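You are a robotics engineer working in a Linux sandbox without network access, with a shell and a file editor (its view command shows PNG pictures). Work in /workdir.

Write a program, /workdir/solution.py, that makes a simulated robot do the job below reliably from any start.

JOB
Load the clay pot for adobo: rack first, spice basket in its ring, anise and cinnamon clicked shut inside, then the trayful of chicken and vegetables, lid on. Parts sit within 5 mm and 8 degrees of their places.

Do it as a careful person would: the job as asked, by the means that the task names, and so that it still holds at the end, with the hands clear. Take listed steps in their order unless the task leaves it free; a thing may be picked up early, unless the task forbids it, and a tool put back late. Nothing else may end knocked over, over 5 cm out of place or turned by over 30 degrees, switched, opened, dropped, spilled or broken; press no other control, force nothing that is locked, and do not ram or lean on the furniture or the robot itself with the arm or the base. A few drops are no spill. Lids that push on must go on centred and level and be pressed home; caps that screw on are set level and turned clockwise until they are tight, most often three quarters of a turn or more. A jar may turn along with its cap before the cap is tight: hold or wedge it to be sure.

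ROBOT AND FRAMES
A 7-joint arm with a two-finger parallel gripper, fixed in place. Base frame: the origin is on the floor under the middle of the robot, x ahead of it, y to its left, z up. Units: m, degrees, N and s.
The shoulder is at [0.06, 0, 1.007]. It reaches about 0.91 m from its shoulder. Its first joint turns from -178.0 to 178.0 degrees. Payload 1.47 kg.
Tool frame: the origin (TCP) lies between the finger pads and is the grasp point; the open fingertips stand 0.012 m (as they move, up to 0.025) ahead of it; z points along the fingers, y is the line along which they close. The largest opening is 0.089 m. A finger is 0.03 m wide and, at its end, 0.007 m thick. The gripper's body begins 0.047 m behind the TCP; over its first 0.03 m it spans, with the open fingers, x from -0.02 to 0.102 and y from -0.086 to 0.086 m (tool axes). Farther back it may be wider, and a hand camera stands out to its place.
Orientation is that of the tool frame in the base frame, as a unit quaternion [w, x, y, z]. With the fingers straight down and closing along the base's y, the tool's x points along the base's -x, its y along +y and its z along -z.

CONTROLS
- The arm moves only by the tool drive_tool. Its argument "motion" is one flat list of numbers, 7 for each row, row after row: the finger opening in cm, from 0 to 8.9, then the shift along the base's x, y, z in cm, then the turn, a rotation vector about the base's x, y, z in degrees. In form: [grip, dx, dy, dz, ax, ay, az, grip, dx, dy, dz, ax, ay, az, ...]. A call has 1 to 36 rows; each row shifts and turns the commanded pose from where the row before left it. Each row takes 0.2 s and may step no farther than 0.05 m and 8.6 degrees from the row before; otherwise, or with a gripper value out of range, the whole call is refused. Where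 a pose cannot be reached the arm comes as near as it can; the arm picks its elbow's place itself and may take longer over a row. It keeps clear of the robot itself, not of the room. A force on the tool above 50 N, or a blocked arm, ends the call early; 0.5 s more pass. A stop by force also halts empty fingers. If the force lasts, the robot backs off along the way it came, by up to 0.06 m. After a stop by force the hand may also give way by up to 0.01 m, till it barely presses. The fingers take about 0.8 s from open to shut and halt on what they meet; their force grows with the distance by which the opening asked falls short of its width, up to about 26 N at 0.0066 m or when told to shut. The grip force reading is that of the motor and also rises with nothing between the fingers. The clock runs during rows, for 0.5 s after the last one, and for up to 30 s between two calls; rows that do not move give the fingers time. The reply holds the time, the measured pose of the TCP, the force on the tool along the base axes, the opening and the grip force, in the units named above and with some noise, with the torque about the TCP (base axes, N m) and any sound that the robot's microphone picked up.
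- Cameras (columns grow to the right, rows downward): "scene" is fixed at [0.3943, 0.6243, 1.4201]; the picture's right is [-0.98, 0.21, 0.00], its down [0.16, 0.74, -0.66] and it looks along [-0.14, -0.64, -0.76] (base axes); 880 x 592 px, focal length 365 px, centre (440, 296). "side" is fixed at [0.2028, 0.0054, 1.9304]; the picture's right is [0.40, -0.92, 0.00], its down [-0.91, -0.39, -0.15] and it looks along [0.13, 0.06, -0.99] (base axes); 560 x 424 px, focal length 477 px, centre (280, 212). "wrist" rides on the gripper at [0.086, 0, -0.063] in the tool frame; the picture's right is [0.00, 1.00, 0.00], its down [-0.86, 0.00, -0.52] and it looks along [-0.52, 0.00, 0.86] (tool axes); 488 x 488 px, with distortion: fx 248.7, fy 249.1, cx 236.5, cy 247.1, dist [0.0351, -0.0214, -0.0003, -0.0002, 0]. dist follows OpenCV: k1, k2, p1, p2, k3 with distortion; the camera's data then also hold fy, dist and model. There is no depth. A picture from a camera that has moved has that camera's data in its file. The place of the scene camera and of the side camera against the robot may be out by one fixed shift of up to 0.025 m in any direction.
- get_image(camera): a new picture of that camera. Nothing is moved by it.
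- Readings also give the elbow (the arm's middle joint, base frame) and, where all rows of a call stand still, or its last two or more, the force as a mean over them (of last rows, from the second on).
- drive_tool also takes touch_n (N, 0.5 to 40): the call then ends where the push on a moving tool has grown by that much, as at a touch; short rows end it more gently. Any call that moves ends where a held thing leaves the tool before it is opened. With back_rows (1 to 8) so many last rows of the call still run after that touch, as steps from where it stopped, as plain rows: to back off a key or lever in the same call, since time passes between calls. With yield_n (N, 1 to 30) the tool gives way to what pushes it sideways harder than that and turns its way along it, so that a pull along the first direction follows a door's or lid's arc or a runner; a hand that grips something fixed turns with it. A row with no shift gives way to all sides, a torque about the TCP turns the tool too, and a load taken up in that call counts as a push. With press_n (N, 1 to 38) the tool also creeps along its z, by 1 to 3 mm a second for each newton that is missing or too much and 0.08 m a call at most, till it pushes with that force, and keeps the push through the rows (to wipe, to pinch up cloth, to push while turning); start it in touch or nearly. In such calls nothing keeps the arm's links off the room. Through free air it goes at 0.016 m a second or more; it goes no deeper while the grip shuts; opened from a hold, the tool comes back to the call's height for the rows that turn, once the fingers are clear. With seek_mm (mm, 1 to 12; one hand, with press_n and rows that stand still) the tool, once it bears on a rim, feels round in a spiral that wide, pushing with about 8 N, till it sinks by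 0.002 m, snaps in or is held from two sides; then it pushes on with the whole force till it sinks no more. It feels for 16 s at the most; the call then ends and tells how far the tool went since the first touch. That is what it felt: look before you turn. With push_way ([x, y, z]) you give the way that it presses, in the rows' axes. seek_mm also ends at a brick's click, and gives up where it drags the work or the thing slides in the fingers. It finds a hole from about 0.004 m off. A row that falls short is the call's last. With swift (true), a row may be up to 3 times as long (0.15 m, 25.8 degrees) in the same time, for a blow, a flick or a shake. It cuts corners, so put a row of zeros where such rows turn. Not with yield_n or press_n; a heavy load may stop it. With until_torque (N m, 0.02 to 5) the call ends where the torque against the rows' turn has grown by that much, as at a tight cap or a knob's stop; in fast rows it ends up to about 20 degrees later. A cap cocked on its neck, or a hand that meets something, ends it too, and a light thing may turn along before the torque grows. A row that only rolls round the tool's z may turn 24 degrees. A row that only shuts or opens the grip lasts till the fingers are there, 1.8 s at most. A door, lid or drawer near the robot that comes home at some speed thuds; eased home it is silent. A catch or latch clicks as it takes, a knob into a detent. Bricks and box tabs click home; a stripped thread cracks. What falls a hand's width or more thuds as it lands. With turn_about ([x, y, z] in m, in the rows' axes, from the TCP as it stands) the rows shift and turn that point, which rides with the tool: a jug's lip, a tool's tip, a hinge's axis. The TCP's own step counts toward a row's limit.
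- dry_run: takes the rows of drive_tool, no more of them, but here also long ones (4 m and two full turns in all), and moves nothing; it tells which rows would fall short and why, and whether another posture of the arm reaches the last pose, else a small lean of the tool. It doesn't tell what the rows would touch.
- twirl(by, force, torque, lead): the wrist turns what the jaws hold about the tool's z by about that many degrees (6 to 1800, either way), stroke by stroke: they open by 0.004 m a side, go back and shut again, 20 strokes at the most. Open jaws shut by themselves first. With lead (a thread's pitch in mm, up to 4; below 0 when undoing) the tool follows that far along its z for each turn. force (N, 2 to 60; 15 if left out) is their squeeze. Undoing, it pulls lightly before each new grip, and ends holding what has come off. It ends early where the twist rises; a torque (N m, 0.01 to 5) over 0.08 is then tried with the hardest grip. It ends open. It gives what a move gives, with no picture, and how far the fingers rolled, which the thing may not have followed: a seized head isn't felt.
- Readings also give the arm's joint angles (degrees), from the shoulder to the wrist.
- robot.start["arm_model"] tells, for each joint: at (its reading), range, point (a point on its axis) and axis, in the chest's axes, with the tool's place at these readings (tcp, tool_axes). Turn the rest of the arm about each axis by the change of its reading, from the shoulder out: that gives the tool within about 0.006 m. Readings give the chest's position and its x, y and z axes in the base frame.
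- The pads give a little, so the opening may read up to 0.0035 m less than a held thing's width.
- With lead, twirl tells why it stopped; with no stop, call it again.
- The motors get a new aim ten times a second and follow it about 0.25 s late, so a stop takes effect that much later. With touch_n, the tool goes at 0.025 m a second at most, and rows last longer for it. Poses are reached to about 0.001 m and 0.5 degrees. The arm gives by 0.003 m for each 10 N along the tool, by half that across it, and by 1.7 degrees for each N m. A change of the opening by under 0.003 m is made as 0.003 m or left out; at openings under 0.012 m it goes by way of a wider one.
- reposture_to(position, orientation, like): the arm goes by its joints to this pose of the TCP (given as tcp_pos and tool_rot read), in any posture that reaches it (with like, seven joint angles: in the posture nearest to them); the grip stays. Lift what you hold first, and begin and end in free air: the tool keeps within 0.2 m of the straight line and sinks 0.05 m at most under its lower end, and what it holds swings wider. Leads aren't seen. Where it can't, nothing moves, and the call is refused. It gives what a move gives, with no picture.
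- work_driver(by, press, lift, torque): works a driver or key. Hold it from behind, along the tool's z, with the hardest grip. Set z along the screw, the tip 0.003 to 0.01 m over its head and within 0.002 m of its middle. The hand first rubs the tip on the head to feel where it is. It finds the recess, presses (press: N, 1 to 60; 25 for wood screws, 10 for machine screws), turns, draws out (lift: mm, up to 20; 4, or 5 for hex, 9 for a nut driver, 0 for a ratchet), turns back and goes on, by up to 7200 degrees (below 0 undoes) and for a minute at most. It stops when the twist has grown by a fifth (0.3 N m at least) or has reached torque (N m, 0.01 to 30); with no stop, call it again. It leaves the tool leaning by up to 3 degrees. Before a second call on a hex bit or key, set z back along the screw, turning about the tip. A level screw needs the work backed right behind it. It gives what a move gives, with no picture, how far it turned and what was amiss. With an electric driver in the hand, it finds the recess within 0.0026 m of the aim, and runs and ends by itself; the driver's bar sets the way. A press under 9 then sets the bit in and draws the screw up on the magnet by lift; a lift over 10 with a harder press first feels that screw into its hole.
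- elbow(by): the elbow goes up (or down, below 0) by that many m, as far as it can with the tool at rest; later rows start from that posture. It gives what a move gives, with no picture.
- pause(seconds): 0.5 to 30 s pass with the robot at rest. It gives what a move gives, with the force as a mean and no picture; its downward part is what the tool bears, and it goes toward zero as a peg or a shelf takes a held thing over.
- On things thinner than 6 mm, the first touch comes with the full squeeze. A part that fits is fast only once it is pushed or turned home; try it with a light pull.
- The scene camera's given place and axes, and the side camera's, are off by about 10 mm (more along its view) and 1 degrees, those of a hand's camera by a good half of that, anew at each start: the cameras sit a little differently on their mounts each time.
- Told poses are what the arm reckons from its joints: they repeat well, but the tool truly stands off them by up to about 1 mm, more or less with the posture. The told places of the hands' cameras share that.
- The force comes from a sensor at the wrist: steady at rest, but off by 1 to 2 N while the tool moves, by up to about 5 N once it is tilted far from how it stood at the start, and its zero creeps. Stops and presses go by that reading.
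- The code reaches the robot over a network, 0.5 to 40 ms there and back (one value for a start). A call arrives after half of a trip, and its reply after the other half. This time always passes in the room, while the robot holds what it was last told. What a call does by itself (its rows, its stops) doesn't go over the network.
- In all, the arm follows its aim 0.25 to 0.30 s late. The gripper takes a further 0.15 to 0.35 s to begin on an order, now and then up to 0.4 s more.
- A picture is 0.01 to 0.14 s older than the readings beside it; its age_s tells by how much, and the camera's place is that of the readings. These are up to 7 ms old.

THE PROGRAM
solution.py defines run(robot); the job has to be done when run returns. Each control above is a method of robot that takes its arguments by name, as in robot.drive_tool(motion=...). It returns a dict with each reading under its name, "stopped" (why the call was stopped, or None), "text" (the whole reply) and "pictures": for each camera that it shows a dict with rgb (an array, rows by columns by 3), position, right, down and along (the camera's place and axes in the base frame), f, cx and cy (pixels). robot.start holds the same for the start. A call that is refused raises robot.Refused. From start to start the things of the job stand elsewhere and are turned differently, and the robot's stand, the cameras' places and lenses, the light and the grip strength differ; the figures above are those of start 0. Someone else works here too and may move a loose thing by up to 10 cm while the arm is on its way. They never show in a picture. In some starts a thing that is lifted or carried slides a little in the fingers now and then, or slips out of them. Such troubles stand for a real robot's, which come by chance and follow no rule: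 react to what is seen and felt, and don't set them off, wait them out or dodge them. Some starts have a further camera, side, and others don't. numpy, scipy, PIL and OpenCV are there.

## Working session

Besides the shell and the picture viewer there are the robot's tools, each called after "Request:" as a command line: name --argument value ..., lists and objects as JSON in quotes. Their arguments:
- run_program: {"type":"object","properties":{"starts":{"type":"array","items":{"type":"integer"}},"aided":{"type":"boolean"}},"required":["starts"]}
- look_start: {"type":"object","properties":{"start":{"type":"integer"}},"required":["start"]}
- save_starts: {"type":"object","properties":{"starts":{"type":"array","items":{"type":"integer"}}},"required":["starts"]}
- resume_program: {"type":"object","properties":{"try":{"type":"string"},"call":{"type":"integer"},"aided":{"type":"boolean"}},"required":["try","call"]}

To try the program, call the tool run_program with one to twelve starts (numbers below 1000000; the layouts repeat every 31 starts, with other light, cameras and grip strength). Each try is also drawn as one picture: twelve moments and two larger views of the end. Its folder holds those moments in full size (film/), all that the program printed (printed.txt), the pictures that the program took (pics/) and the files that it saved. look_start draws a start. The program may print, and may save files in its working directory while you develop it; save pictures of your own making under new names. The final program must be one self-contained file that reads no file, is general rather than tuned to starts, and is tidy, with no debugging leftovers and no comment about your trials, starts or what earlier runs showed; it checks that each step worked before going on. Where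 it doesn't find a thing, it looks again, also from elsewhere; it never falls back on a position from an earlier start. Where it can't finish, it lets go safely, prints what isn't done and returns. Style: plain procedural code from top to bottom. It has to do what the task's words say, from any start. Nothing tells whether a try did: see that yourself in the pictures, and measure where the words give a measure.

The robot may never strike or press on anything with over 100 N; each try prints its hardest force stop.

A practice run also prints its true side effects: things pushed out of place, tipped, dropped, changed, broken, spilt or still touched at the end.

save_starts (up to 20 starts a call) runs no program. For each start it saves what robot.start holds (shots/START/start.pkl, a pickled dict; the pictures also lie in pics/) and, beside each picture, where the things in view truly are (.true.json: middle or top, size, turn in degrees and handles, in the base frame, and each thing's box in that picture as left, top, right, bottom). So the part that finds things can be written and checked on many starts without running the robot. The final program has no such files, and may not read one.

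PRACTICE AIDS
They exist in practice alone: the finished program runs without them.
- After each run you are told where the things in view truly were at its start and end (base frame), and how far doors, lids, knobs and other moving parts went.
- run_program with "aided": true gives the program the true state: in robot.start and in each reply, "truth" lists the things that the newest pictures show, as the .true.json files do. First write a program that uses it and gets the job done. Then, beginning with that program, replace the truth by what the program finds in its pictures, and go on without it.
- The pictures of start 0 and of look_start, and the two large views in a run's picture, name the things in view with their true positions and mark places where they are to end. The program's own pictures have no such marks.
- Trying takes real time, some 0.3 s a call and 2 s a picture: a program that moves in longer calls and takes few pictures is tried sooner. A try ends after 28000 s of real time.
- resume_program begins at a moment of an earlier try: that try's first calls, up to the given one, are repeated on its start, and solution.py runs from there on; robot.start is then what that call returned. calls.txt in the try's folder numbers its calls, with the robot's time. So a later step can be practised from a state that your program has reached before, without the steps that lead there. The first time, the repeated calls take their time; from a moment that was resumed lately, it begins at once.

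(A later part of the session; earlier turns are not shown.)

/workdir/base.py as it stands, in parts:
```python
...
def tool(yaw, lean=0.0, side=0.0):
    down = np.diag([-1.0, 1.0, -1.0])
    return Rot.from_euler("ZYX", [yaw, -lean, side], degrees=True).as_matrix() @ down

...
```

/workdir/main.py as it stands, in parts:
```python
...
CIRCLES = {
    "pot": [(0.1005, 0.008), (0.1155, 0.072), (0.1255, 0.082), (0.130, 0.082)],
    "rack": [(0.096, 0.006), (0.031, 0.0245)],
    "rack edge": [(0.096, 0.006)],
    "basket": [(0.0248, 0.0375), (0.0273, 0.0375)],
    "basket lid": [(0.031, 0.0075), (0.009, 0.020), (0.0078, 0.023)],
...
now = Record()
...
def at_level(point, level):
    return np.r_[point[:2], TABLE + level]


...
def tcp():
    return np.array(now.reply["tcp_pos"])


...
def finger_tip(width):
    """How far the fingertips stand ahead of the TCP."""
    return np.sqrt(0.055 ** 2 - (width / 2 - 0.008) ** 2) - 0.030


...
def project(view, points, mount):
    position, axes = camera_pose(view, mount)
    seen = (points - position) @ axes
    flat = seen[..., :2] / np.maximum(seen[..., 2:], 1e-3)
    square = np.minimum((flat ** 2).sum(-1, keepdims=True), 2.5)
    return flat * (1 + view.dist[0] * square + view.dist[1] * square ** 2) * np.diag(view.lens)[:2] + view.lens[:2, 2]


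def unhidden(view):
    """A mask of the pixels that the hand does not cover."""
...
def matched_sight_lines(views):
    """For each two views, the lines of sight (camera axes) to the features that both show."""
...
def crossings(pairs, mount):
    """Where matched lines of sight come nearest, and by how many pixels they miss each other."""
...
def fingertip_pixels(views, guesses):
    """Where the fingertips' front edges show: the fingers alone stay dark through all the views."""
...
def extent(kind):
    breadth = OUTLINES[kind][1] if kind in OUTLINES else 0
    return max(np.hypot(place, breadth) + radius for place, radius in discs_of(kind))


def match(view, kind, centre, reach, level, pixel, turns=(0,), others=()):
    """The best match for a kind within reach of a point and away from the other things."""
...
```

```bash
cd /workdir && cat runs/012_start9/notes.txt | cut -c1-170 | head -n 150 | grep -v "^ *move"
```

```text
find view0 0.5 <pot [0.3885 0.0857] s0.40> err [-19.5 244.7] dz 0 tilt 0
find view1 0.5 <pot [ 0.4172 -0.1592] s0.73> err [ 9.2 -0.2] dz 0 tilt 0
find view2 0.5 <pot [ 0.4112 -0.1635] s0.92> err [ 3.2 -4.5] dz 0 tilt 0
mount [-7.1  9.1 -0.7  0.6  0.7  0.6] 221
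card True [ 0.5463 -0.1322] 358.0 [175.28094 155.51569 128.04636] [([0.647, -0.135, 0.873], -90.0)]
find view7 0.12 <pot [ 0.4065 -0.1581] s0.92> err [-1.5  0.9] dz 0 tilt 0
find view0 0.5 <spice tray [0.6108 0.2294] 92 s0.76> 
find view1 0.5 <spice tray [0.6118 0.2301] 91 s0.85> 
find view2 0.5 <spice tray [0.8436 0.0364] 89 s0.35> 
find view0 0.5 <food tray [0.3913 0.1836] 86 s0.43> err [3.3 3.6] dz 0 tilt 0
find view1 0.5 <food tray [0.3936 0.1819] 86 s0.53> err [5.6 1.9] dz 0 tilt 0
find view2 0.5 <food tray [0.3929 0.1724] 86 s0.08> err [ 4.9 -7.6] dz 0 tilt 0
find view0 0.5 <rack [0.6    0.2482] s0.50> err [-42.  793.2] dz 4 tilt 0
find view1 0.5 <rack [0.6057 0.239 ] s0.46> err [-36.3 784. ] dz 4 tilt 0
find view2 0.5 <rack [ 0.6446 -0.5502] s0.81> err [ 2.6 -5.2] dz 0 tilt 0
find view0 0.5 <pot lid [0.6268 0.2276] s0.44> err [228.8 734.6] dz 4 tilt 0
find view1 0.5 <pot lid [ 0.3952 -0.1731] s0.33> err [ -2.8 333.9] dz 73 tilt 0
find view2 0.5 <pot lid [ 0.3984 -0.5088] s0.91> err [ 0.4 -1.8] dz 0 tilt 0
LOAD <rack [ 0.6446 -0.5502]>
 APPROACH <rack [ 0.6446 -0.5502]> ()
  => plan_grasp <rack [ 0.6446 -0.5502]> () ([ 0.6427 -0.5484  0.7736],-43.26,21)
  find view8 0.012 <rack [ 0.6418 -0.542 ] s0.82> err [-0.2  3. ] dz 0 tilt 0
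 => approach False
 APPROACH <rack [ 0.6418 -0.542 ]> ()
  => plan_grasp <rack [ 0.6418 -0.542 ]> () ([ 0.6398 -0.5401  0.7736],-42.97,21)
  find view9 0.012 <rack [ 0.6418 -0.542 ] s0.82> err [-0.2  3. ] dz 0 tilt 0
  find view10 0.012 <rack [ 0.6415 -0.541 ] s0.78> err [-0.5  4. ] dz 0 tilt 0
 => approach True
 => grip 0.052 0.0637
 => close_on <rack [ 0.6415 -0.541 ]> True
 PUT_IN <rack [ 0.6415 -0.541 ]>
  => plan_release <rack [ 0.6415 -0.541 ]> (-64.52,0.008)
  MOVED braising rack [0.642, -0.545, 0.753] [0.409, -0.161, 0.856]
  view11 HELD off [ 3. -0. -1.] tilt 0
  spot [ 0.4065 -0.1581] err [-1.5  0.9] dz 0 tilt 0
  in_hand True [-10.4  -2.4  32.6] err [0.2 4.1] dz 1 tilt 0
  view12 HELD off [ 4.  2. -1.] tilt 0
  spot [ 0.4065 -0.1581] err [-1.5  0.9] dz 0 tilt 0
  in_hand True [-10.9  -2.8  32.4] err [0.1 5. ] dz 1 tilt 0
  SEAT <rack [ 0.6415 -0.541 ]> [ 0.4065 -0.1581] 0.008
  => seat True foot 0.0085
  => grip 0.0797 0.08
 => put_in True
 IS_IN_PLACE <rack [ 0.4069 -0.1589]>
  find view13 0.12 <pot [ 0.4072 -0.1588] s0.69> err [-0.8  0.2] dz 0 tilt 0
  spot [ 0.4072 -0.1588] err [-0.8  0.2] dz 0 tilt 0
  find view13 0.012 <rack [ 0.4065 -0.1615] s0.89> err [-0.5  2.5] dz 0 tilt 0
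 => is_in_place True
TAKE_STOCK <spice tray [0.6118 0.2301] 91 s0.85>
 => grip 0.089 0.0888
 find view14 0.12 <spice tray [0.6094 0.2302] 91 s0.84> err [2.4 1.2] dz 0 tilt 0
 find view14 0.16 <basket lid [0.6063 0.244 ] s0.85> err [-0.7  1. ] dz 0 tilt 0
 find view14 0.16 <basket [0.607  0.1534] s0.88> err [-1.   0.4] dz 0 tilt 0
 find view14 0.16 <cinnamon [0.6418 0.3154] 171 s0.62> err [-0.2  0.4] dz 0 tilt 90
 find view14 0.16 <anise [0.5682 0.3158] s0.36> err [ 0.2 -0.2] dz 0 tilt 0
LOAD <basket [0.607  0.1534]>
 APPROACH <basket [0.607  0.1534]> ()
  => plan_grasp <basket [0.607  0.1534]> () ([0.607  0.1534 0.7872],45.66,0)
  => grip 0.074 0.0741
  find view15 0.012 <basket [0.6063 0.1528] s0.89> err [-1.7 -0.2] dz 0 tilt 0
  find view16 0.012 <basket [0.6045 0.1521] s0.88> err [-3.5 -0.9] dz 0 tilt 0
 => approach True
 => grip 0.044 0.0559
 => close_on <basket [0.6045 0.1521]> True
 PUT_IN <basket [0.6045 0.1521]>
  => plan_release <basket [0.6045 0.1521]> (45.01,0.015)
  MOVED spice basket [0.608, 0.153, 0.763] [0.409, -0.159, 0.862]
  view17 HELD off [ 3.  0. -1.] tilt 0
  find view17 0.12 <pot [ 0.4059 -0.1571] s0.64> err [-2.1  1.9] dz 0 tilt 0
  spot [ 0.4056 -0.1634] err [-1.4  0.6] dz -8 tilt 0
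  in_hand True [-1.8 -1.5 44.2] err [-4.3 -1.7] dz 1 tilt 0
  view18 HELD off [ 4.  2. -0.] tilt 0
  spot [ 0.4046 -0.1634] err [-2.4  0.6] dz -8 tilt 0
  in_hand True [-2.1 -2.  44.2] err [-4.7 -1.4] dz 0 tilt 0
  SEAT <basket [0.6045 0.1521]> [ 0.4046 -0.1634] 0.015
   press (10,) {'seek_mm': 5} t: 139.1 foot 0.0141 []
  => seat True foot 0.0141
  => grip 0.0719 0.072
 => put_in True
 IS_IN_PLACE <basket [ 0.4005 -0.1571]>
  find view19 0.12 <pot [ 0.4038 -0.1582] s0.78> err [-4.2  0.8] dz 0 tilt 0
  spot [ 0.4047 -0.1569] err [-1.3  0.1] dz -8 tilt 0
  find view19 0.012 <basket [ 0.4041 -0.1547] s0.81> err [-1.9  0.3] dz 0 tilt 0
 => is_in_place True
LOAD <anise [0.5682 0.3158]>
 APPROACH <anise [0.5682 0.3158]> ()
  => plan_grasp <anise [0.5682 0.3158]> () ([0.5682 0.3158 0.7698],91.86,0)
  => grip 0.038 0.038
  find view20 0.012 <anise [0.5677 0.315 ] s0.43> err [-0.3 -1. ] dz 0 tilt 0
  find view21 0.012 <anise [0.5677 0.3128] s0.42> err [-0.3 -3.2] dz 0 tilt 0
 => approach True
 => grip 0.023 0.0255
 => close_on <anise [0.5677 0.3128]> True
 PUT_IN <anise [0.5677 0.3128]>
  => plan_release <anise [0.5677 0.3128]> (95.53,0.055)
  MOVED large star anise [0.568, 0.316, 0.748] [0.405, -0.154, 0.847]
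  view22 HELD off [3. 0. 0.] tilt 0
  find view22 0.12 <pot [ 0.405  -0.1599] s0.63> err [-3.  -0.9] dz 0 tilt 0
  spot [ 0.4064 -0.1551] err [0.4 1.9] dz -8 tilt 0
```

```bash
cd /workdir && cat lg.py cal.py | head -120; cat > nl.py <<'EOF'
import pickle, numpy as np, cv2, sys
from types import SimpleNamespace as Record
import main as M
def load(d):
    L = pickle.load(open(f"runs/{d}/log.pkl","rb"))
    views=[]
    for e in L["views"]:
        v=Record(**e); v.rgb=cv2.imdecode(e["rgb"],1); views.append(v)
    for k,v in L["now"].items(): setattr(M.now,k,v)
    M.now.robot=Record(start=L["start"])
    return views
def things(v):
    M.now.things=[Record(**t) for t in v.things]
def sheet(ims, cols, scale=1, names=None, out="v/m.png"):
    ims=[cv2.resize(np.ascontiguousarray(i),None,fx=scale,fy=scale,interpolation=cv2.INTER_AREA if scale<1 else cv2.INTER_CUBIC) for i in ims]
    h=max(i.shape[0] for i in ims); w=max(i.shape[1] for i in ims)
    rows=-(-len(ims)//cols); S=np.zeros((rows*h,cols*w,3),np.uint8)
    for k,i in enumerate(ims):
        i=np.ascontiguousarray(i)
        if names: cv2.putText(i,str(names[k]),(4,14),0,0.45,(255,0,0),1)
        S[k//cols*h:k//cols*h+i.shape[0],k%cols*w:k%cols*w+i.shape[1]]=i
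    cv2.imwrite(out,S[...,::-1])
EOF
cat > a1.py <<'EOF'
from nl import *
V=load("012_start9")
sheet([v.rgb for v in V[:8]],4,0.8,range(8))
EOF
python3 a1.py
```

```text
import pickle,cv2,numpy as np,sys
def load(d):
    L=pickle.load(open(d+'/log.pkl','rb'))
    for e in L:
        e['pic']['rgb']=cv2.imdecode(e['pic']['rgb'],1)
    return L
def sheet(ims,out='v/m.png',cols=3,scale=1.0,names=None):
    o=[]
    for i,im in enumerate(ims):
        im=np.clip(im,0,255).astype('u1')
        if im.ndim==2: im=np.dstack([im]*3)
        im=cv2.resize(im[:,:,::-1].copy(),None,fx=scale,fy=scale,interpolation=cv2.INTER_CUBIC if scale>1 else cv2.INTER_AREA)
        if names: cv2.putText(im,str(names[i]),(5,15),0,0.5,(0,255,0),1)
        o.append(im)
    h=max(i.shape[0] for i in o); w=max(i.shape[1] for i in o)
    o=[cv2.copyMakeBorder(i,0,h-i.shape[0],0,w-i.shape[1],0) for i in o]
    while len(o)%cols: o.append(np.zeros_like(o[0]))
    cv2.imwrite(out,np.vstack([np.hstack(o[j:j+cols]) for j in range(0,len(o),cols)]))
if __name__=='__main__':
    L=load(sys.argv[1]); cols=int(sys.argv[2]); sc=float(sys.argv[3])
    E=[(i,e) for i,e in enumerate(L) if any(e['tag'].startswith(t) or e['tag'].endswith(t) or str(i)==t for t in sys.argv[4:])]
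    sheet([e['pic']['rgb'] for i,e in E],cols=cols,scale=sc,names=['%d %s'%(i,e['tag']) for i,e in E])
import lg,cv2,numpy as np,itertools,time,pickle
from scipy.optimize import least_squares
from vis0 import spin,pose,project,rays,onz,dots
R=['runs/009_start%d'%s for s in (5,20)]+['runs/011_start%d'%s for s in (1,2,3,4,6,7,8,16)]
def sight(c,uv):
    K=np.array([[c['f'],0,c['cx']],[0,c['fy'],c['cy']],[0,0,1.]])
    n=cv2.undistortPoints(np.array(uv,float).reshape(-1,1,2),K,np.array(c['dist'],float)).reshape(-1,2)
    n=np.c_[n,np.ones(len(n))]; return n/np.linalg.norm(n,axis=1)[:,None]
def tips(pics,fix,e):
    w=e['width']; tip=np.sqrt(0.055**2-(w/2-0.008)**2)-0.03
    P=np.array([[0.015,s*(w/2+0.004),tip] for s in(-1,1)])@e['axes'].T+e['tcp']
    M=np.max([cv2.GaussianBlur(c['rgb'].mean(2),(0,0),0.6) for c in pics],0)
    out=[]
    for u,v in project(e['pic'],P,fix).round().astype(int):
        p=M[v-14:v+14,u-18:u+18]
        lo,hi=np.percentile(p,5),np.median(p[:4])
        dark=np.clip((hi-p)/(hi-lo),0,1)
        row=np.argmax((dark>0.6).sum(1)>=7)
        cols=np.flatnonzero(dark[row+1]>0.6)
        out.append((u-18+cols.mean(),v-14+row+1.5-dark[row-2:row+2,cols].mean(1).sum()))
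    return P,np.array(out)
def calibrate(pics,verbose=False,e=None,W=0):
    sift=cv2.SIFT_create(contrastThreshold=0.02,enable_precise_upscale=True); F=[]
    for c in pics:
        k,d=sift.detectAndCompute(cv2.cvtColor(c['rgb'],cv2.COLOR_RGB2GRAY),None)
        F.append((sight(c,[p.pt for p in k]),d))
    pairs=[]
    for a,b in itertools.combinations(range(len(pics)),2):
        m=[x for x,y in cv2.BFMatcher().knnMatch(F[a][1],F[b][1],k=2) if x.distance<0.75*y.distance]
        if m: pairs.append((a,b,F[a][0][[x.queryIdx for x in m]],F[b][0][[x.trainIdx for x in m]]))
    def miss(fix):
        P=[pose(c,fix) for c in pics]; out=[]
        for a,b,u,v in pairs:
            u=u@P[a][1].T; v=v@P[b][1].T; t=P[b][0]-P[a][0]
            out.append((np.cross(u,v)@t)/np.sqrt((np.cross(t,u)**2).sum(1)+(np.cross(t,v)**2).sum(1)))
        return np.concatenate(out)*250
    fix=np.zeros(6); prior=np.array([.006]*3+[.8]*3)
    for sc in (4,1.5,0.5):
        s=least_squares(lambda f:np.r_[miss(f),0.3*f/prior],fix,loss='cauchy',f_scale=sc,x_scale=prior); fix=s.x
    if W:
        P,uv=tips(pics,fix,e); print('   tip off',(uv-project(e['pic'],P,fix)).round(1).ravel())
        good=abs(miss(fix))<1.5
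        s=least_squares(lambda f:np.r_[miss(f)[good],0.3*f/prior,W*(uv-project(e['pic'],P,f)).ravel()],fix,x_scale=prior); fix=s.x
        print('   tip off',(uv-project(e['pic'],P,fix)).round(1).ravel())
    r=miss(fix)
    if verbose: print('  n',len(r),'in',(abs(r)<1).sum(),'rms',r[abs(r)<1].std().round(2),'sd',(np.sqrt(np.diag(np.linalg.inv(s.jac.T@s.jac)))*0.4*[1e3,1e3,1e3,1,1,1]).round(2))
    return fix
def rack_fit(c,ctr,z,fix):
    P=onz(c,dots(c),z,fix)[:,:2]
    P=P[np.linalg.norm(P-ctr,axis=1)<0.092]
    def res(q):
        r=np.linalg.norm(P-q[:2],axis=1)*q[2]
        return np.min(np.abs(r[:,None]-[.042,.056,.07,.084]),1)
    s=least_squares(res,np.r_[ctr,1],loss='cauchy',f_scale=0.001,x_scale=[.001,.001,.01])
    return s.x,len(P)
if __name__=='__main__':
    FX={}
    for r in R:
        L=lg.load(r); t=time.time()
        fix=calibrate([e['pic'] for e in L if e['tag'] in('survey','calib')],False,L[0],3); FX[r]=fix
        print(r,(fix*[1e3,1e3,1e3,1,1,1]).round(2),'%.1fs'%(time.time()-t))
        for e in L:
            if e['tag'] in('near rack','done rack','done basket'):
                T=[t for t in e['truth'] if t['name']=='braising rack']
                if not T: continue
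                T=T[0]; z=T['foot_top_z'][0]+0.007
                q,n=rack_fit(e['pic'],np.array(T['centre'][:2]),z,fix)
                print('     %-12s'%e['tag'],n,(1e3*(q[:2]-T['centre'][:2])).round(1),'dz %.1f'%(1e3*(1-q[2])*(e['pic']['position'][2]-z)))
    pickle.dump(FX,open('fx.pkl','wb'))
```

View /workdir/v/m.png

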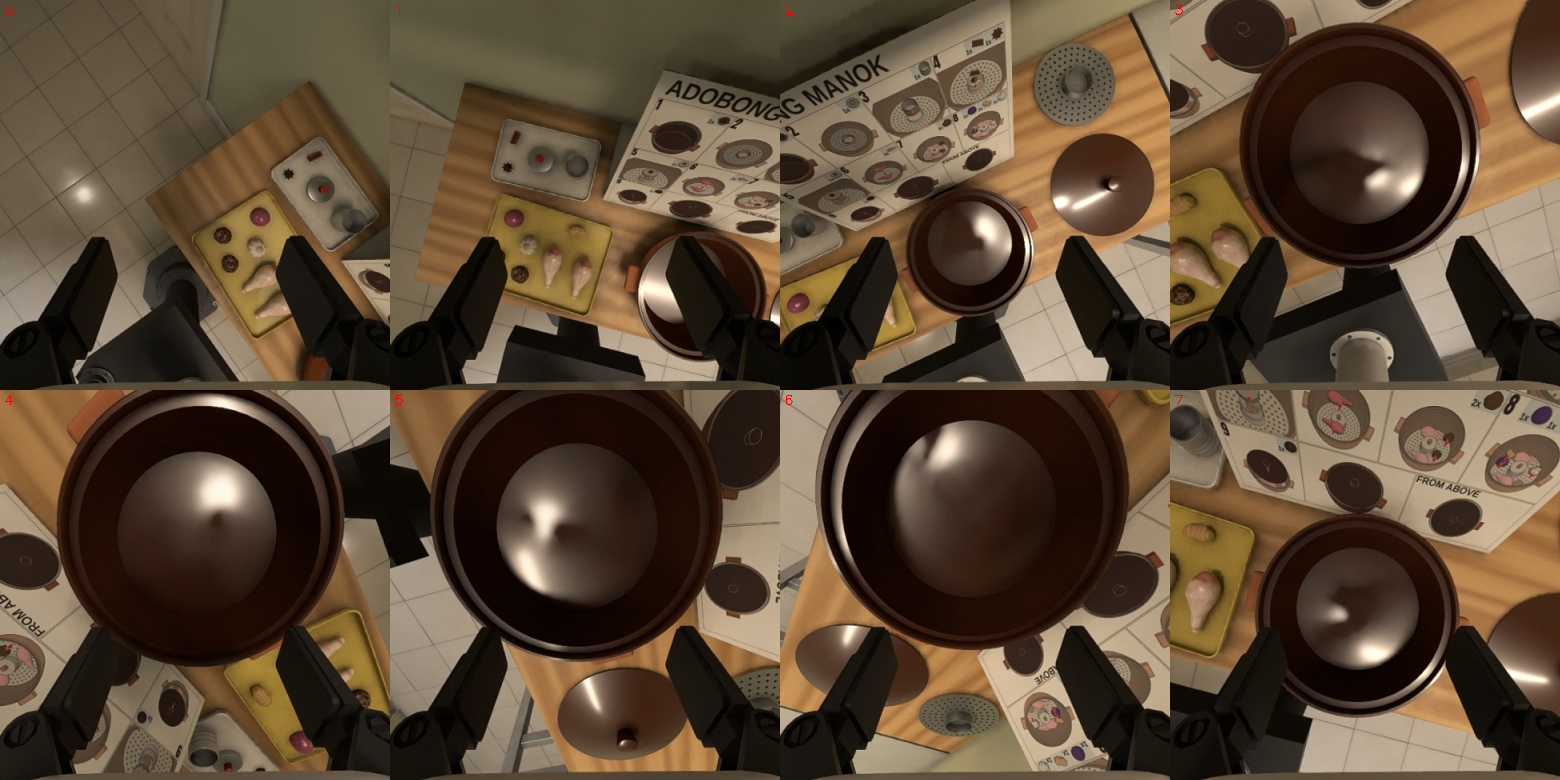

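```bash
cd /workdir && cat > a2.py <<'EOF'
from nl import *
from scipy.optimize import least_squares
V=load(sys.argv[1]); views=V[:8]
fin=M.now.mount.copy()
M.now.mount=np.zeros(6)
pairs, mount, play = M.matched_sight_lines(views), np.zeros(6), np.array([0.006] * 3 + [0.8] * 3)
K=[1e3]*3+[1]*3
for scale in (4, 1.5, 0.5):
    s=least_squares(lambda m: np.r_[M.crossings(pairs, m)[1], 0.3 * m / play], mount, loss="cauchy", f_scale=scale, x_scale=play); mount=s.x
    r=M.crossings(pairs,mount)[1]
    print(scale,(mount*K).round(2),len(r),(abs(r)<1.5).sum(),r[abs(r)<1.5].std(), 'sd',(np.sqrt(np.diag(np.linalg.inv(s.jac.T@s.jac)))*0.4*K).round(2))
print([len(p[1]) for p in pairs])
view=views[0]
tips = np.array([(0.015, side * (view.width / 2 + 0.004), M.finger_tip(view.width)) for side in (-1, 1)])
tips = view.tcp + tips @ view.tool.T
g=M.project(view,tips,mount); px=M.fingertip_pixels(views,g)
print(g,px,M.project(view,tips,fin),fin*K)
B=np.max([cv2.GaussianBlur(view.rgb.mean(2), (0, 0), 0.6) for view in views], axis=0)
ims=[]
for (u,v),p in zip(g.round().astype(int),px):
    im=cv2.resize(np.dstack([B[v-25:v+25,u-25:u+25]]*3).astype('u1'),None,fx=10,fy=10,interpolation=cv2.INTER_NEAREST)
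    cv2.circle(im,(255,255),4,(255,0,0),-1); cv2.circle(im,tuple(((p-[u-25,v-25]+.5)*10).astype(int).tolist()),4,(0,255,0),-1); ims.append(im)
sheet(ims,2)
EOF
python3 a2.py 012_start9
```

```text
4 [-10.02   9.16   0.3    0.38   1.28   0.75] 1179 189 0.8095858007056859 sd [0.06 0.09 0.22 0.03 0.01 0.03]
1.5 [-7.08  8.81  0.51  0.36  0.7   0.61] 1179 225 0.7551623565943415 sd [0.07 0.12 0.34 0.04 0.02 0.04]
0.5 [-7.14  9.07 -0.76  0.57  0.67  0.62] 1179 221 0.7171743820882996 sd [0.08 0.14 0.45 0.05 0.02 0.05]
[31, 19, 27, 17, 16, 25, 27, 33, 18, 36, 25, 28, 29, 34, 34, 50, 68, 73, 50, 40, 67, 65, 37, 60, 102, 53, 56, 59]
[[129.36404361 285.42252651]
 [371.20780554 283.11484269]] [[129.36404361 285.42252651]
 [371.20780554 283.11484269]] [[129.19578856 285.48031489]
 [371.09282786 283.12368677]] [-7.09040668  9.10291508 -0.74268015  0.59469065  0.6725167   0.63485156]
```

View /workdir/v/m.png

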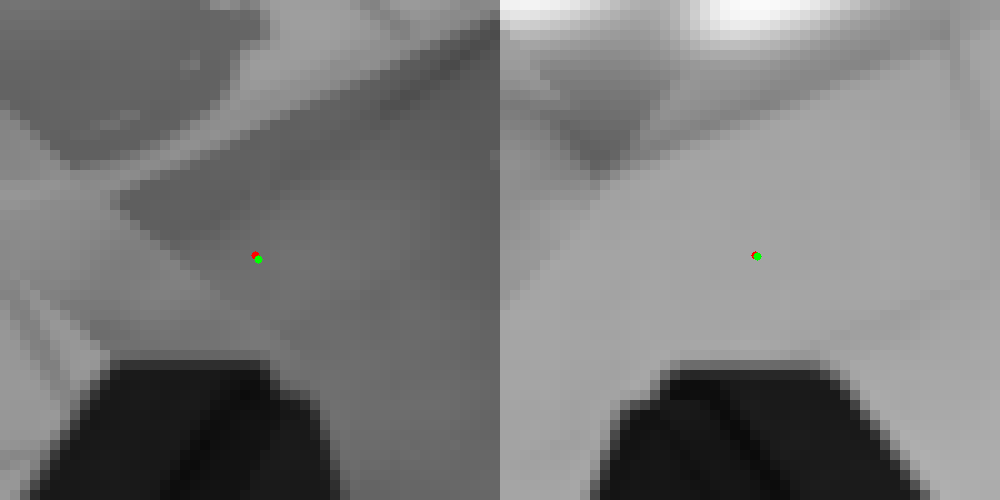

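```bash
cd /workdir && cat > a3.py <<'EOF'
from nl import *
from scipy.optimize import least_squares
import time
V=load(sys.argv[1]); views=V[:8]
M.now.mount=np.zeros(6)
pairs, mount, play = M.matched_sight_lines(views), np.zeros(6), np.array([0.006] * 3 + [0.8] * 3)
K=[1e3]*3+[1]*3
rng=np.random.default_rng(0)
for k in range(12):
    mount=rng.normal(size=6)*play*0.7*(k>0); t=time.time()
    for scale in (4, 1.5, 0.5):
        s=least_squares(lambda m: np.r_[M.crossings(pairs, m)[1], 0.3 * m / play], mount, loss="cauchy", f_scale=scale, x_scale=play); mount=s.x
    r=M.crossings(pairs,mount)[1]
    print((mount*K).round(2),len(r),(abs(r)<1.5).sum(),(abs(r)<0.5).sum(),r[abs(r)<1.5].std().round(2),round(s.cost,1),s.nfev,s.status,round(time.time()-t,1))
for v in views: print(v.position.round(3), v.tcp.round(3))
EOF
python3 a3.py 012_start9; head -20 runs/012_start9/calls.txt | cut -c1-200
```

```text
[-7.14  9.07 -0.76  0.57  0.67  0.62] 1179 221 103 0.72 1005.6 9 2 1.2
[-7.14  9.07 -0.76  0.57  0.67  0.62] 1179 221 103 0.72 1005.6 9 2 1.2
[-7.14  9.07 -0.76  0.57  0.67  0.62] 1179 221 103 0.72 1005.6 9 2 1.3
[-7.14  9.07 -0.76  0.57  0.67  0.62] 1179 221 103 0.72 1005.6 9 2 1.4
[-7.14  9.07 -0.76  0.57  0.67  0.62] 1179 221 103 0.72 1005.6 9 2 1.2
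[-7.14  9.07 -0.76  0.57  0.67  0.62] 1179 221 103 0.72 1005.6 9 2 1.2
[-7.14  9.07 -0.76  0.57  0.67  0.62] 1179 221 103 0.72 1005.6 9 2 1.2
[-7.14  9.07 -0.76  0.57  0.67  0.62] 1179 221 103 0.72 1005.6 9 2 1.2
[-7.14  9.07 -0.76  0.57  0.67  0.62] 1179 221 103 0.72 1005.6 9 2 1.2
[-7.14  9.07 -0.76  0.57  0.67  0.62] 1179 221 103 0.72 1005.6 9 2 1.1
[-7.14  9.07 -0.76  0.57  0.67  0.62] 1179 221 103 0.72 1005.6 9 2 1.1
[-7.14  9.07 -0.76  0.57  0.67  0.62] 1179 221 103 0.72 1005.6 9 2 1.2
[0.348 0.41  1.228] [0.324 0.376 1.13 ]
[0.544 0.129 1.228] [0.504 0.119 1.13 ]
[ 0.514 -0.212  1.226] [ 0.476 -0.195  1.129]
[ 0.436 -0.175  1.042] [ 0.375 -0.147  0.96 ]
[ 0.386 -0.199  1.007] [ 0.428 -0.139  0.93 ]
[ 0.423 -0.121  1.006] [ 0.403 -0.193  0.93 ]
[ 0.368 -0.101  0.992] [ 0.417 -0.172  0.93 ]
[ 0.453 -0.152  1.077] [ 0.411 -0.164  0.98 ]
1 3.8 s reposture_to
2 5.0 s drive_tool
3 5.0 s get_image
4 7.3 s reposture_to
5 9.2 s drive_tool
6 9.2 s get_image
7 11.6 s reposture_to
8 13.5 s drive_tool
9 13.5 s get_image
10 15.9 s reposture_to
11 17.1 s drive_tool
12 17.1 s get_image
13 20.1 s reposture_to
14 21.2 s drive_tool
15 21.2 s get_image
16 26.5 s reposture_to
17 27.6 s drive_tool
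18 27.6 s get_image
19 29.1 s reposture_to
20 30.2 s drive_tool
```

```bash
cd /workdir && cat > a4.py <<'EOF'
from nl import *
from itertools import combinations
V=load(sys.argv[1]); views=V[:8]
fin=M.now.mount.copy()
M.now.mount=np.zeros(6)
pairs= M.matched_sight_lines(views)
ims=[v.rgb.copy() for v in views]
for v,i in zip(views,ims): i[M.unhidden(v)==0]//=2; i[M.unhidden(v)==0]+=np.uint8([0,0,80])
for p in pairs:
    r=M.crossings([p],fin)[1]
    same=np.linalg.norm(p[1]-p[3],axis=1)<0.01
    print(p[0].n,p[2].n,len(r),'same',same.sum(),'in',(abs(r)<1.5).sum(),np.sort(r[~same]).round(0).astype(int).tolist()[:60])
    for v,l in ((p[0],p[1]),(p[2],p[3])):
        uv=l[:,:2]/l[:,2:]*np.diag(v.lens)[:2]+v.lens[:2,2]
        for q,e,s in zip(uv.astype(int).tolist(),r,same): cv2.circle(ims[v.n],q,2,(255,255,0) if s else (0,255,0) if abs(e)<1.5 else (255,0,0),-1)
sheet(ims,4,0.9)
EOF
python3 a4.py 012_start9
```

```text
0 1 31 same 3 in 6 [-113, -112, -81, -72, -67, -56, -51, -24, -24, -16, -13, -12, -9, -9, -4, -4, -1, 0, 0, 0, 1, 1, 2, 4, 12, 67, 93, 107]
0 2 19 same 1 in 0 [-157, -130, -85, -36, -28, -21, -18, -4, -4, 8, 17, 17, 42, 45, 61, 62, 76, 165]
0 3 27 same 3 in 0 [-117, -110, -101, -95, -89, -82, -80, -74, -57, -56, -56, -47, -47, -40, -38, -31, -30, -29, -25, -24, -12, -8, -7, 88]
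0 4 17 same 0 in 0 [-125, -103, -103, -76, -76, -55, -51, -34, -25, -14, -12, 8, 9, 24, 33, 119, 144]
0 5 16 same 1 in 0 [-116, -114, -90, -89, -81, -72, -66, -49, -43, -31, -22, -7, 48, 145, 145]
0 6 25 same 3 in 0 [-113, 4, 10, 11, 67, 79, 84, 86, 88, 110, 111, 114, 115, 118, 119, 148, 148, 148, 148, 149, 149, 157]
0 7 27 same 1 in 1 [-111, -106, -87, -56, -44, -42, -17, -17, -14, -13, -10, -6, 0, 3, 5, 22, 28, 37, 62, 92, 95, 97, 100, 137, 152, 153]
1 2 33 same 0 in 8 [-159, -134, -30, -30, -24, -12, -10, -8, -3, -3, 0, 0, 0, 0, 0, 0, 1, 1, 3, 4, 5, 5, 6, 10, 16, 33, 36, 36, 42, 50, 55, 71, 71]
1 3 18 same 0 in 2 [-71, -50, -46, -43, -33, -30, -13, -13, -5, -1, -1, 36, 44, 53, 70, 99, 106, 148]
1 4 36 same 0 in 1 [-136, -110, -80, -71, -61, -60, -58, -54, -46, -45, -44, -44, -40, -39, -29, -28, -22, -17, -13, -8, -8, -7, -2, 0, 9, 11, 11, 14, 16, 16, 79, 115, 115, 115, 115, 116]
1 5 25 same 0 in 0 [-140, -22, -22, -22, -12, -10, -4, -3, 2, 3, 21, 22, 33, 34, 38, 38, 50, 52, 57, 64, 67, 93, 112, 112, 116]
1 6 28 same 1 in 0 [-108, -47, -24, -24, -9, 2, 11, 13, 15, 36, 42, 47, 48, 49, 66, 74, 82, 143, 145, 146, 147, 148, 148, 148, 153, 154, 157]
1 7 29 same 0 in 4 [-38, -28, -23, -11, -11, -8, -7, -5, -4, -2, -2, -1, 1, 1, 1, 3, 4, 6, 7, 12, 21, 34, 56, 64, 65, 74, 81, 108, 138]
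2 3 34 same 3 in 1 [-122, -83, -81, -66, -61, -54, -47, -46, -38, -37, -37, -28, -27, -16, -14, -8, -3, -1, 2, 2, 8, 8, 14, 18, 28, 29, 32, 36, 49, 60, 73]
2 4 34 same 0 in 4 [-160, -151, -115, -114, -114, -93, -68, -54, -50, -47, -46, -46, -43, -42, -29, -29, -28, -13, -8, -6, -2, -1, -1, 1, 1, 4, 7, 18, 19, 19, 22, 55, 67, 99]
2 5 50 same 1 in 11 [-118, -99, -80, -36, -35, -32, -32, -28, -27, -27, -18, -11, -9, -9, -6, -5, -4, -4, -3, -3, -1, -1, 0, 0, 0, 0, 1, 1, 1, 1, 1, 2, 4, 4, 4, 6, 8, 10, 11, 27, 35, 37, 50, 63, 76, 89, 110, 112, 127]
2 6 68 same 5 in 2 [-149, -146, -146, -139, -137, -133, -129, -120, -114, -87, -77, -58, -32, -28, -25, -15, -10, -7, -6, -5, -4, -3, -2, -1, 0, 4, 6, 7, 8, 9, 11, 13, 14, 16, 18, 19, 21, 21, 23, 23, 23, 24, 27, 28, 30, 32, 36, 36, 38, 39, 40, 59, 60, 63, 65, 65, 65, 66, 71, 76]
2 7 73 same 0 in 15 [-148, -135, -127, -125, -120, -104, -104, -100, -97, -62, -62, -61, -59, -39, -39, -39, -35, -28, -27, -23, -22, -20, -20, -12, -10, -8, -5, -4, -2, -2, -2, -1, -1, -1, -1, -1, 0, 0, 0, 1, 1, 1, 1, 1, 1, 1, 2, 6, 12, 12, 12, 16, 24, 27, 28, 33, 39, 40, 44, 44]
3 4 50 same 0 in 18 [-149, -36, -29, -23, -23, -19, -16, -16, -2, -2, -2, -2, -1, -1, -1, -1, 0, 0, 0, 0, 0, 1, 1, 1, 1, 1, 1, 1, 1, 1, 4, 4, 5, 7, 9, 9, 20, 25, 28, 38, 61, 70, 75, 78, 79, 80, 126, 128, 149, 152]
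3 5 40 same 2 in 4 [-154, -147, -64, -48, -41, -35, -33, -24, -13, -12, -4, -4, -3, -2, -2, -1, 0, 0, 0, 5, 6, 7, 8, 9, 12, 28, 40, 43, 48, 49, 64, 64, 64, 68, 68, 68, 68, 150]
3 6 67 same 8 in 4 [-143, -136, -135, -113, -107, -87, -81, -62, -57, -40, -37, -31, -20, -12, -11, -11, -10, -10, -10, -9, -9, -5, -1, 0, 0, 1, 9, 9, 12, 14, 15, 15, 16, 16, 18, 23, 25, 26, 26, 29, 29, 30, 31, 34, 36, 39, 49, 60, 63, 65, 67, 71, 75, 77, 84, 91, 108, 156, 167]
3 7 65 same 1 in 25 [-157, -134, -89, -88, -49, -48, -46, -42, -42, -40, -39, -39, -29, -29, -29, -29, -27, -11, -11, -11, -11, -11, -7, -3, -3, -2, -1, -1, -1, -1, -1, 0, 0, 0, 0, 0, 0, 0, 0, 0, 0, 0, 0, 0, 0, 0, 0, 0, 1, 1, 2, 2, 2, 4, 4, 10, 11, 12, 18, 72]
4 5 37 same 0 in 8 [-71, -55, -46, -45, -37, -34, -17, -9, -9, -9, -8, -6, -6, -3, -3, -2, -1, -1, -1, -1, -1, 0, 0, 0, 2, 2, 4, 4, 51, 65, 74, 78, 80, 86, 110, 119, 162]
4 6 60 same 2 in 4 [-143, -125, -124, -88, -88, -83, -81, -76, -63, -60, -56, -55, -55, -45, -43, -28, -27, -13, -5, -5, -4, -3, 0, 0, 0, 0, 3, 11, 11, 13, 13, 15, 15, 15, 16, 16, 16, 16, 17, 17, 19, 20, 20, 24, 24, 27, 27, 37, 57, 60, 63, 63, 63, 98, 107, 129, 131, 162]
4 7 102 same 0 in 63 [-162, -136, -117, -115, -97, -94, -93, -88, -72, -60, -60, -55, -55, -50, -49, -46, -37, -31, -9, -9, -7, -5, -1, -1, -1, -1, -1, 0, 0, 0, 0, 0, 0, 0, 0, 0, 0, 0, 0, 0, 0, 0, 0, 0, 0, 0, 0, 0, 0, 0, 0, 0, 0, 0, 0, 0, 0, 0, 0, 1]
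5 6 53 same 1 in 10 [-154, -143, -143, -136, -81, -69, -52, -33, -33, -32, -19, -17, -7, -7, -3, -2, -1, -1, -1, -1, -1, -1, -1, -1, -1, 1, 2, 3, 3, 4, 9, 11, 19, 19, 22, 36, 36, 42, 42, 51, 54, 57, 104, 107, 119, 128, 131, 134, 138, 141, 145, 149]
5 7 56 same 0 in 8 [-114, -76, -75, -64, -64, -55, -36, -34, -34, -34, -29, -27, -19, -13, -3, -3, -2, -2, -1, 0, 0, 0, 0, 0, 1, 1, 2, 2, 3, 4, 6, 8, 9, 9, 12, 12, 14, 16, 22, 25, 27, 30, 30, 31, 43, 47, 52, 54, 65, 92, 98, 102, 106, 116, 116, 119]
6 7 59 same 2 in 27 [-125, -119, -105, -57, -57, -57, -54, -32, -25, -21, -17, -3, -2, -1, -1, -1, -1, 0, 0, 0, 0, 0, 0, 0, 0, 0, 0, 0, 0, 0, 1, 1, 1, 1, 1, 1, 1, 1, 1, 1, 18, 27, 33, 34, 43, 51, 51, 52, 52, 54, 57, 58, 58, 62, 65, 133, 166]
```

View /workdir/v/m.png

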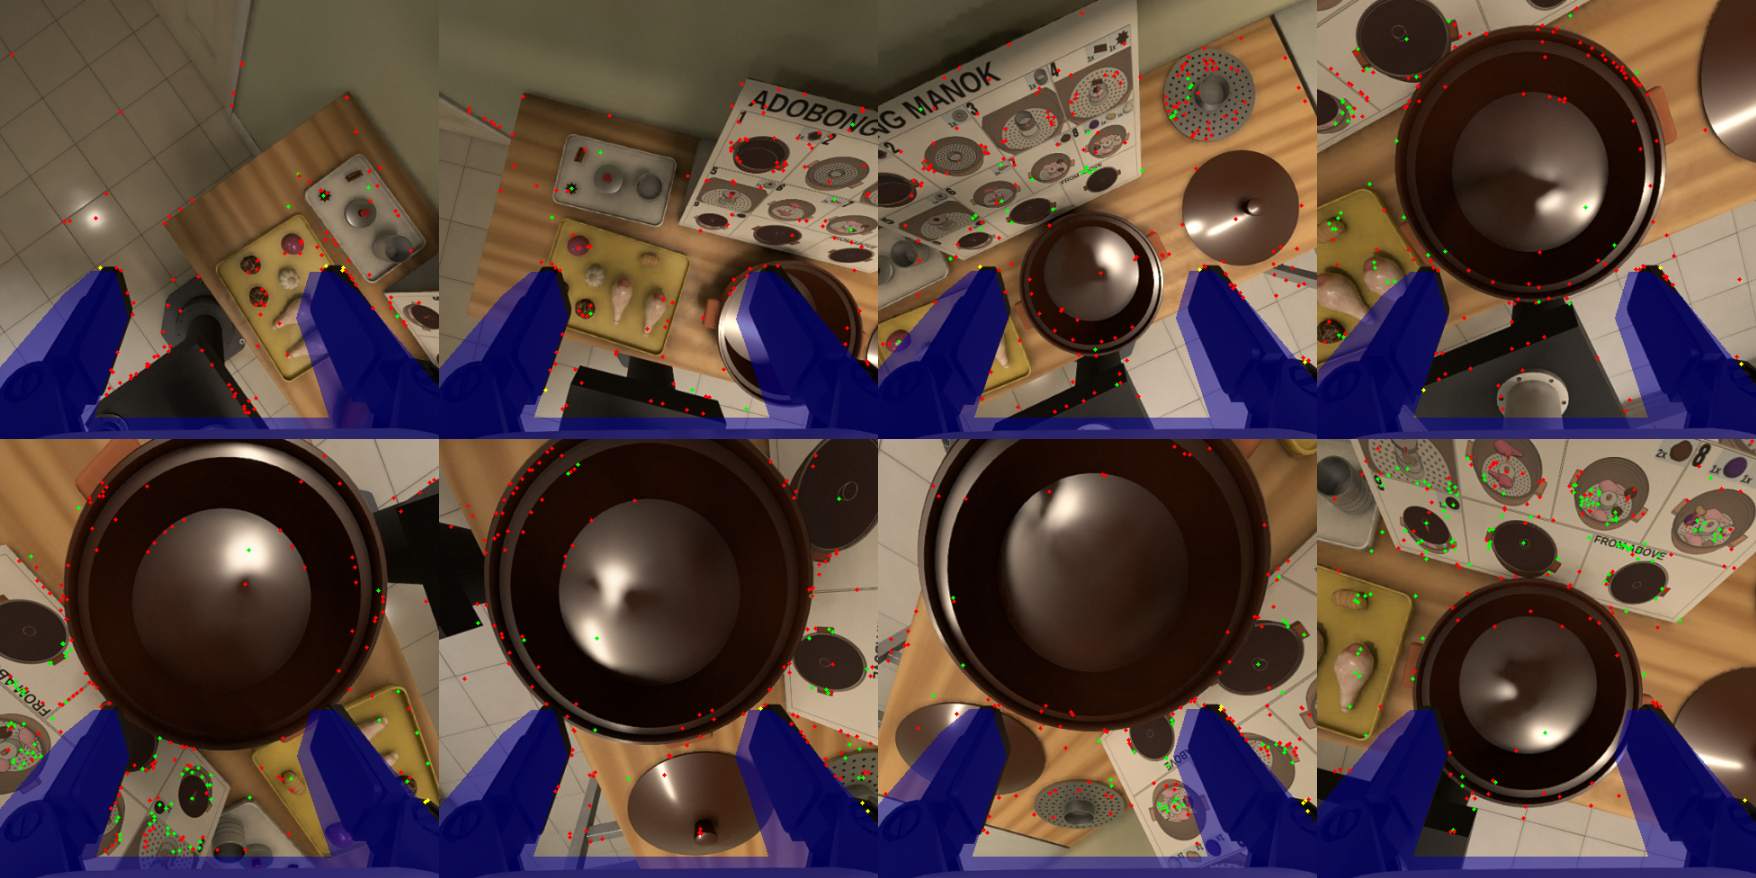

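```bash
cd /workdir && cat >> nl.py <<'EOF'
NAMES = {"rack": "braising rack", "basket": "spice basket", "anise": "large star anise", "cinnamon": "thick cinnamon quill", "basket lid": "spice basket lid",
      "drumstick": "plump drumstick", "shiitake": "large shiitake cap", "onion": "red onion half", "ginger": "ginger chunk", "garlic": "small garlic head", "pot lid": "clay pot lid", "pot": "clay pot", "spice tray": "white tray", "food tray": "yellow tray"}
K=np.array([1e3]*3+[1]*3)
def true_mount(V, verbose=True):
    from scipy.optimize import least_squares
    keep=M.now.mount.copy()
    for it in range(2):
        obs=[]
        for v in V:
            if v.held: continue
            for kind in ("pot","rack","basket","basket lid","pot lid"):
                for t in v.truth or []:
                    if t["name"]!=NAMES[kind] or t["tilt"]: continue
                    c=np.array(t["centre"]); lev=t["foot_top_z"][0]-M.TABLE
                    uv=M.project(v,c,M.now.mount)
                    if not (60<uv[0]<430 and 50<uv[1]<400): continue
                    f=M.match(v,kind,c,0.015,lev,0.0005 if M.extent(kind)<.06 else 0.001)
                    if f.score<0.72: continue
                    h=np.mean([x[1] for x in M.CIRCLES[kind]])+lev
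                    obs.append((v,kind,M.at_level(c,h),M.project(v,M.at_level(f.at,h),M.now.mount)))
        def res(m): return np.concatenate([(M.project(v,p,m)-uv)*np.linalg.norm(p-v.position)/250*1000 for v,k,p,uv in obs])
        s=least_squares(lambda m:np.r_[res(m),0.1*m/([.006]*3+[.8]*3)],M.now.mount,x_scale=[.006]*3+[.8]*3,loss='soft_l1'); M.now.mount=s.x
    if verbose:
        for o,r in zip(obs,res(s.x).reshape(-1,2)): print(o[0].n,o[1],r.round(1),end='; ')
        print()
    print('true',(s.x*K).round(2),'rms mm %.2f'%res(s.x).std(),len(obs),'used',(keep*K).round(2),'rms %.2f'%np.sqrt((res(keep)**2).mean()))
    M.now.mount=keep
    return s.x,res
EOF
cat > a5.py <<'EOF'
from nl import *
V=load(sys.argv[1]); views=V[:8]
m,res=true_mount(V)
M.now.mount=m
pairs= M.matched_sight_lines(views)
for p in pairs:
    r=M.crossings([p],m)[1]; r=r[abs(r)<5]
    if len(r)>8: print(p[0].n,p[2].n,np.sort(r).round(1).tolist())
view=views[0]
tips = np.array([(0.015, side * (view.width / 2 + 0.004), M.finger_tip(view.width)) for side in (-1, 1)])
tips = view.tcp + tips @ view.tool.T
g=M.project(view,tips,m); print(g,M.fingertip_pixels(views,g))
EOF
python3 a5.py 012_start9
```

```text
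0 basket lid [-2.3 -0.6]; 1 pot [9.1 4. ]; 1 basket [ 0.3 -0.3]; 1 basket lid [ 0.1 -0.3]; 2 pot [ 0.5 -2.2]; 2 rack [ 0.4 -0.5]; 2 pot lid [ 1.  -1.8]; 3 pot [ 0.4 -0.8]; 4 pot [-1.4  0.1]; 5 pot [-0.   0.7]; 6 pot [-0.9  0.8]; 6 pot lid [-1.7  0.3]; 7 pot [ 0.7 -1.3]; 8 rack [ 0.9 -1. ]; 9 rack [ 0.8 -0.9]; 10 rack [ 1. -1.]; 13 rack [-0.4 -1.4]; 14 basket [-0.1  0.2]; 14 basket lid [0.3 0.2]; 15 basket [-0.5  0.9]; 15 basket lid [0.6 1. ]; 16 basket [-0.1  0.2]; 16 basket lid [1.2 1. ]; 19 pot [ 1.2 -0.8]; 19 rack [0.4 1.2]; 19 basket [-0.   1.2]; 20 basket lid [-0.4 -0.7]; 24 pot [0.9 0.9]; 24 rack [-0.4  1.2]; 24 basket [0.  1.1]; 25 basket lid [ 0.1 -0.3]; 26 basket lid [ 0.4 -0.3]; 29 rack [-2.  -0.4]; 29 basket [-0.7  0.5]; 30 basket lid [ 0.2 -0.2]; 31 basket lid [ 0.4 -0.4]; 34 pot [-0.2 -0.7]; 34 basket lid [0.1 1. ]; 40 pot [-0.8 -1. ]; 40 rack [ 1.7 -0.6]; 40 basket [-0.5 -4.8]; 40 basket lid [0.2 0.8]; 40 pot lid [-2.   0.7]; 45 basket lid [-1.5  0.9]; 50 pot lid [-1.5  1. ]; 55 pot lid [-0.6  0.1]; 60 basket lid [-0.8 -0. ]; 
true [-3.99  4.08 -1.32 -0.3   0.24  0.52] rms mm 1.44 47 used [-7.09  9.1  -0.74  0.59  0.67  0.63] rms 2.70
0 1 [-3.9, -3.9, -1.3, -0.2, -0.2, 0.0, 0.7, 1.6, 2.2, 5.0]
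1 2 [-3.4, -0.6, -0.3, -0.3, -0.3, -0.2, -0.2, -0.2, 0.3, 1.0, 2.0, 2.9, 3.4]
1 7 [-4.3, -3.8, -1.5, -1.0, -0.8, 1.8, 2.0, 2.0, 3.7]
2 5 [-4.7, -4.7, -4.7, -4.7, -4.1, -3.1, -1.6, -1.3, -0.5, -0.1, 0.1, 0.8, 0.8, 1.3, 1.3, 1.6, 1.9, 3.9, 4.5]
2 7 [-2.2, -0.9, -0.8, -0.6, -0.4, -0.4, -0.1, 0.0, 0.0, 0.1, 0.2, 0.3, 0.3, 0.4, 0.4, 0.5, 0.6, 0.6, 0.9, 1.0, 1.6]
3 4 [-2.7, -2.7, -0.8, -0.6, -0.4, -0.3, -0.3, -0.2, -0.2, -0.1, -0.1, -0.1, -0.1, -0.1, 0.2, 0.3, 0.6, 1.3, 1.5, 2.1, 2.9, 3.1, 4.0]
3 7 [-1.7, -1.7, -1.5, -1.1, -1.0, -0.7, -0.6, -0.4, -0.3, -0.2, -0.1, -0.1, -0.0, 0.1, 0.1, 0.1, 0.2, 0.2, 0.2, 0.2, 0.3, 0.3, 0.3, 0.3, 0.4, 0.4, 0.4, 0.7, 1.5, 2.1, 2.2, 4.0]
4 5 [-3.2, -2.5, -2.5, -1.5, -1.2, -1.1, -0.6, -0.6, -0.5, -0.5, -0.5, 0.4, 2.3, 3.7]
4 7 [-1.2, -1.2, -1.0, -1.0, -0.9, -0.9, -0.6, -0.6, -0.6, -0.3, -0.3, -0.3, -0.3, -0.2, -0.2, -0.2, -0.2, -0.1, -0.1, -0.1, -0.1, -0.1, -0.1, -0.1, -0.0, -0.0, -0.0, -0.0, -0.0, -0.0, 0.0, 0.0, 0.0, 0.0, 0.0, 0.0, 0.0, 0.0, 0.0, 0.0, 0.0, 0.0, 0.0, 0.0, 0.1, 0.1, 0.1, 0.1, 0.1, 0.1, 0.1, 0.1, 0.2, 0.2, 0.2, 0.2, 0.2, 0.2, 0.2, 0.2, 0.7, 0.8, 0.9, 2.2, 3.7]
5 6 [-3.7, -1.6, -1.4, -0.8, -0.6, -0.5, -0.5, -0.5, -0.3, -0.1, -0.1, 0.7, 2.5, 2.8, 4.1, 4.1]
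5 7 [-4.4, -3.8, -3.2, -2.8, -1.9, -1.1, -0.9, -0.6, -0.6, -0.4, -0.1, -0.1, 1.4, 2.1, 2.2, 2.6, 3.2]
6 7 [-4.0, -1.4, -1.3, -1.2, -1.2, -1.2, -1.1, -1.1, -1.1, -1.1, -1.1, -1.0, -1.0, -0.9, -0.9, -0.9, -0.9, -0.8, -0.7, -0.7, -0.5, -0.5, -0.5, -0.1, -0.1, 0.2]
[[124.53206201 293.52598097]
 [364.75418291 291.88719679]] [[122.5       295.9487517]
 [370.5       294.385828 ]]
```

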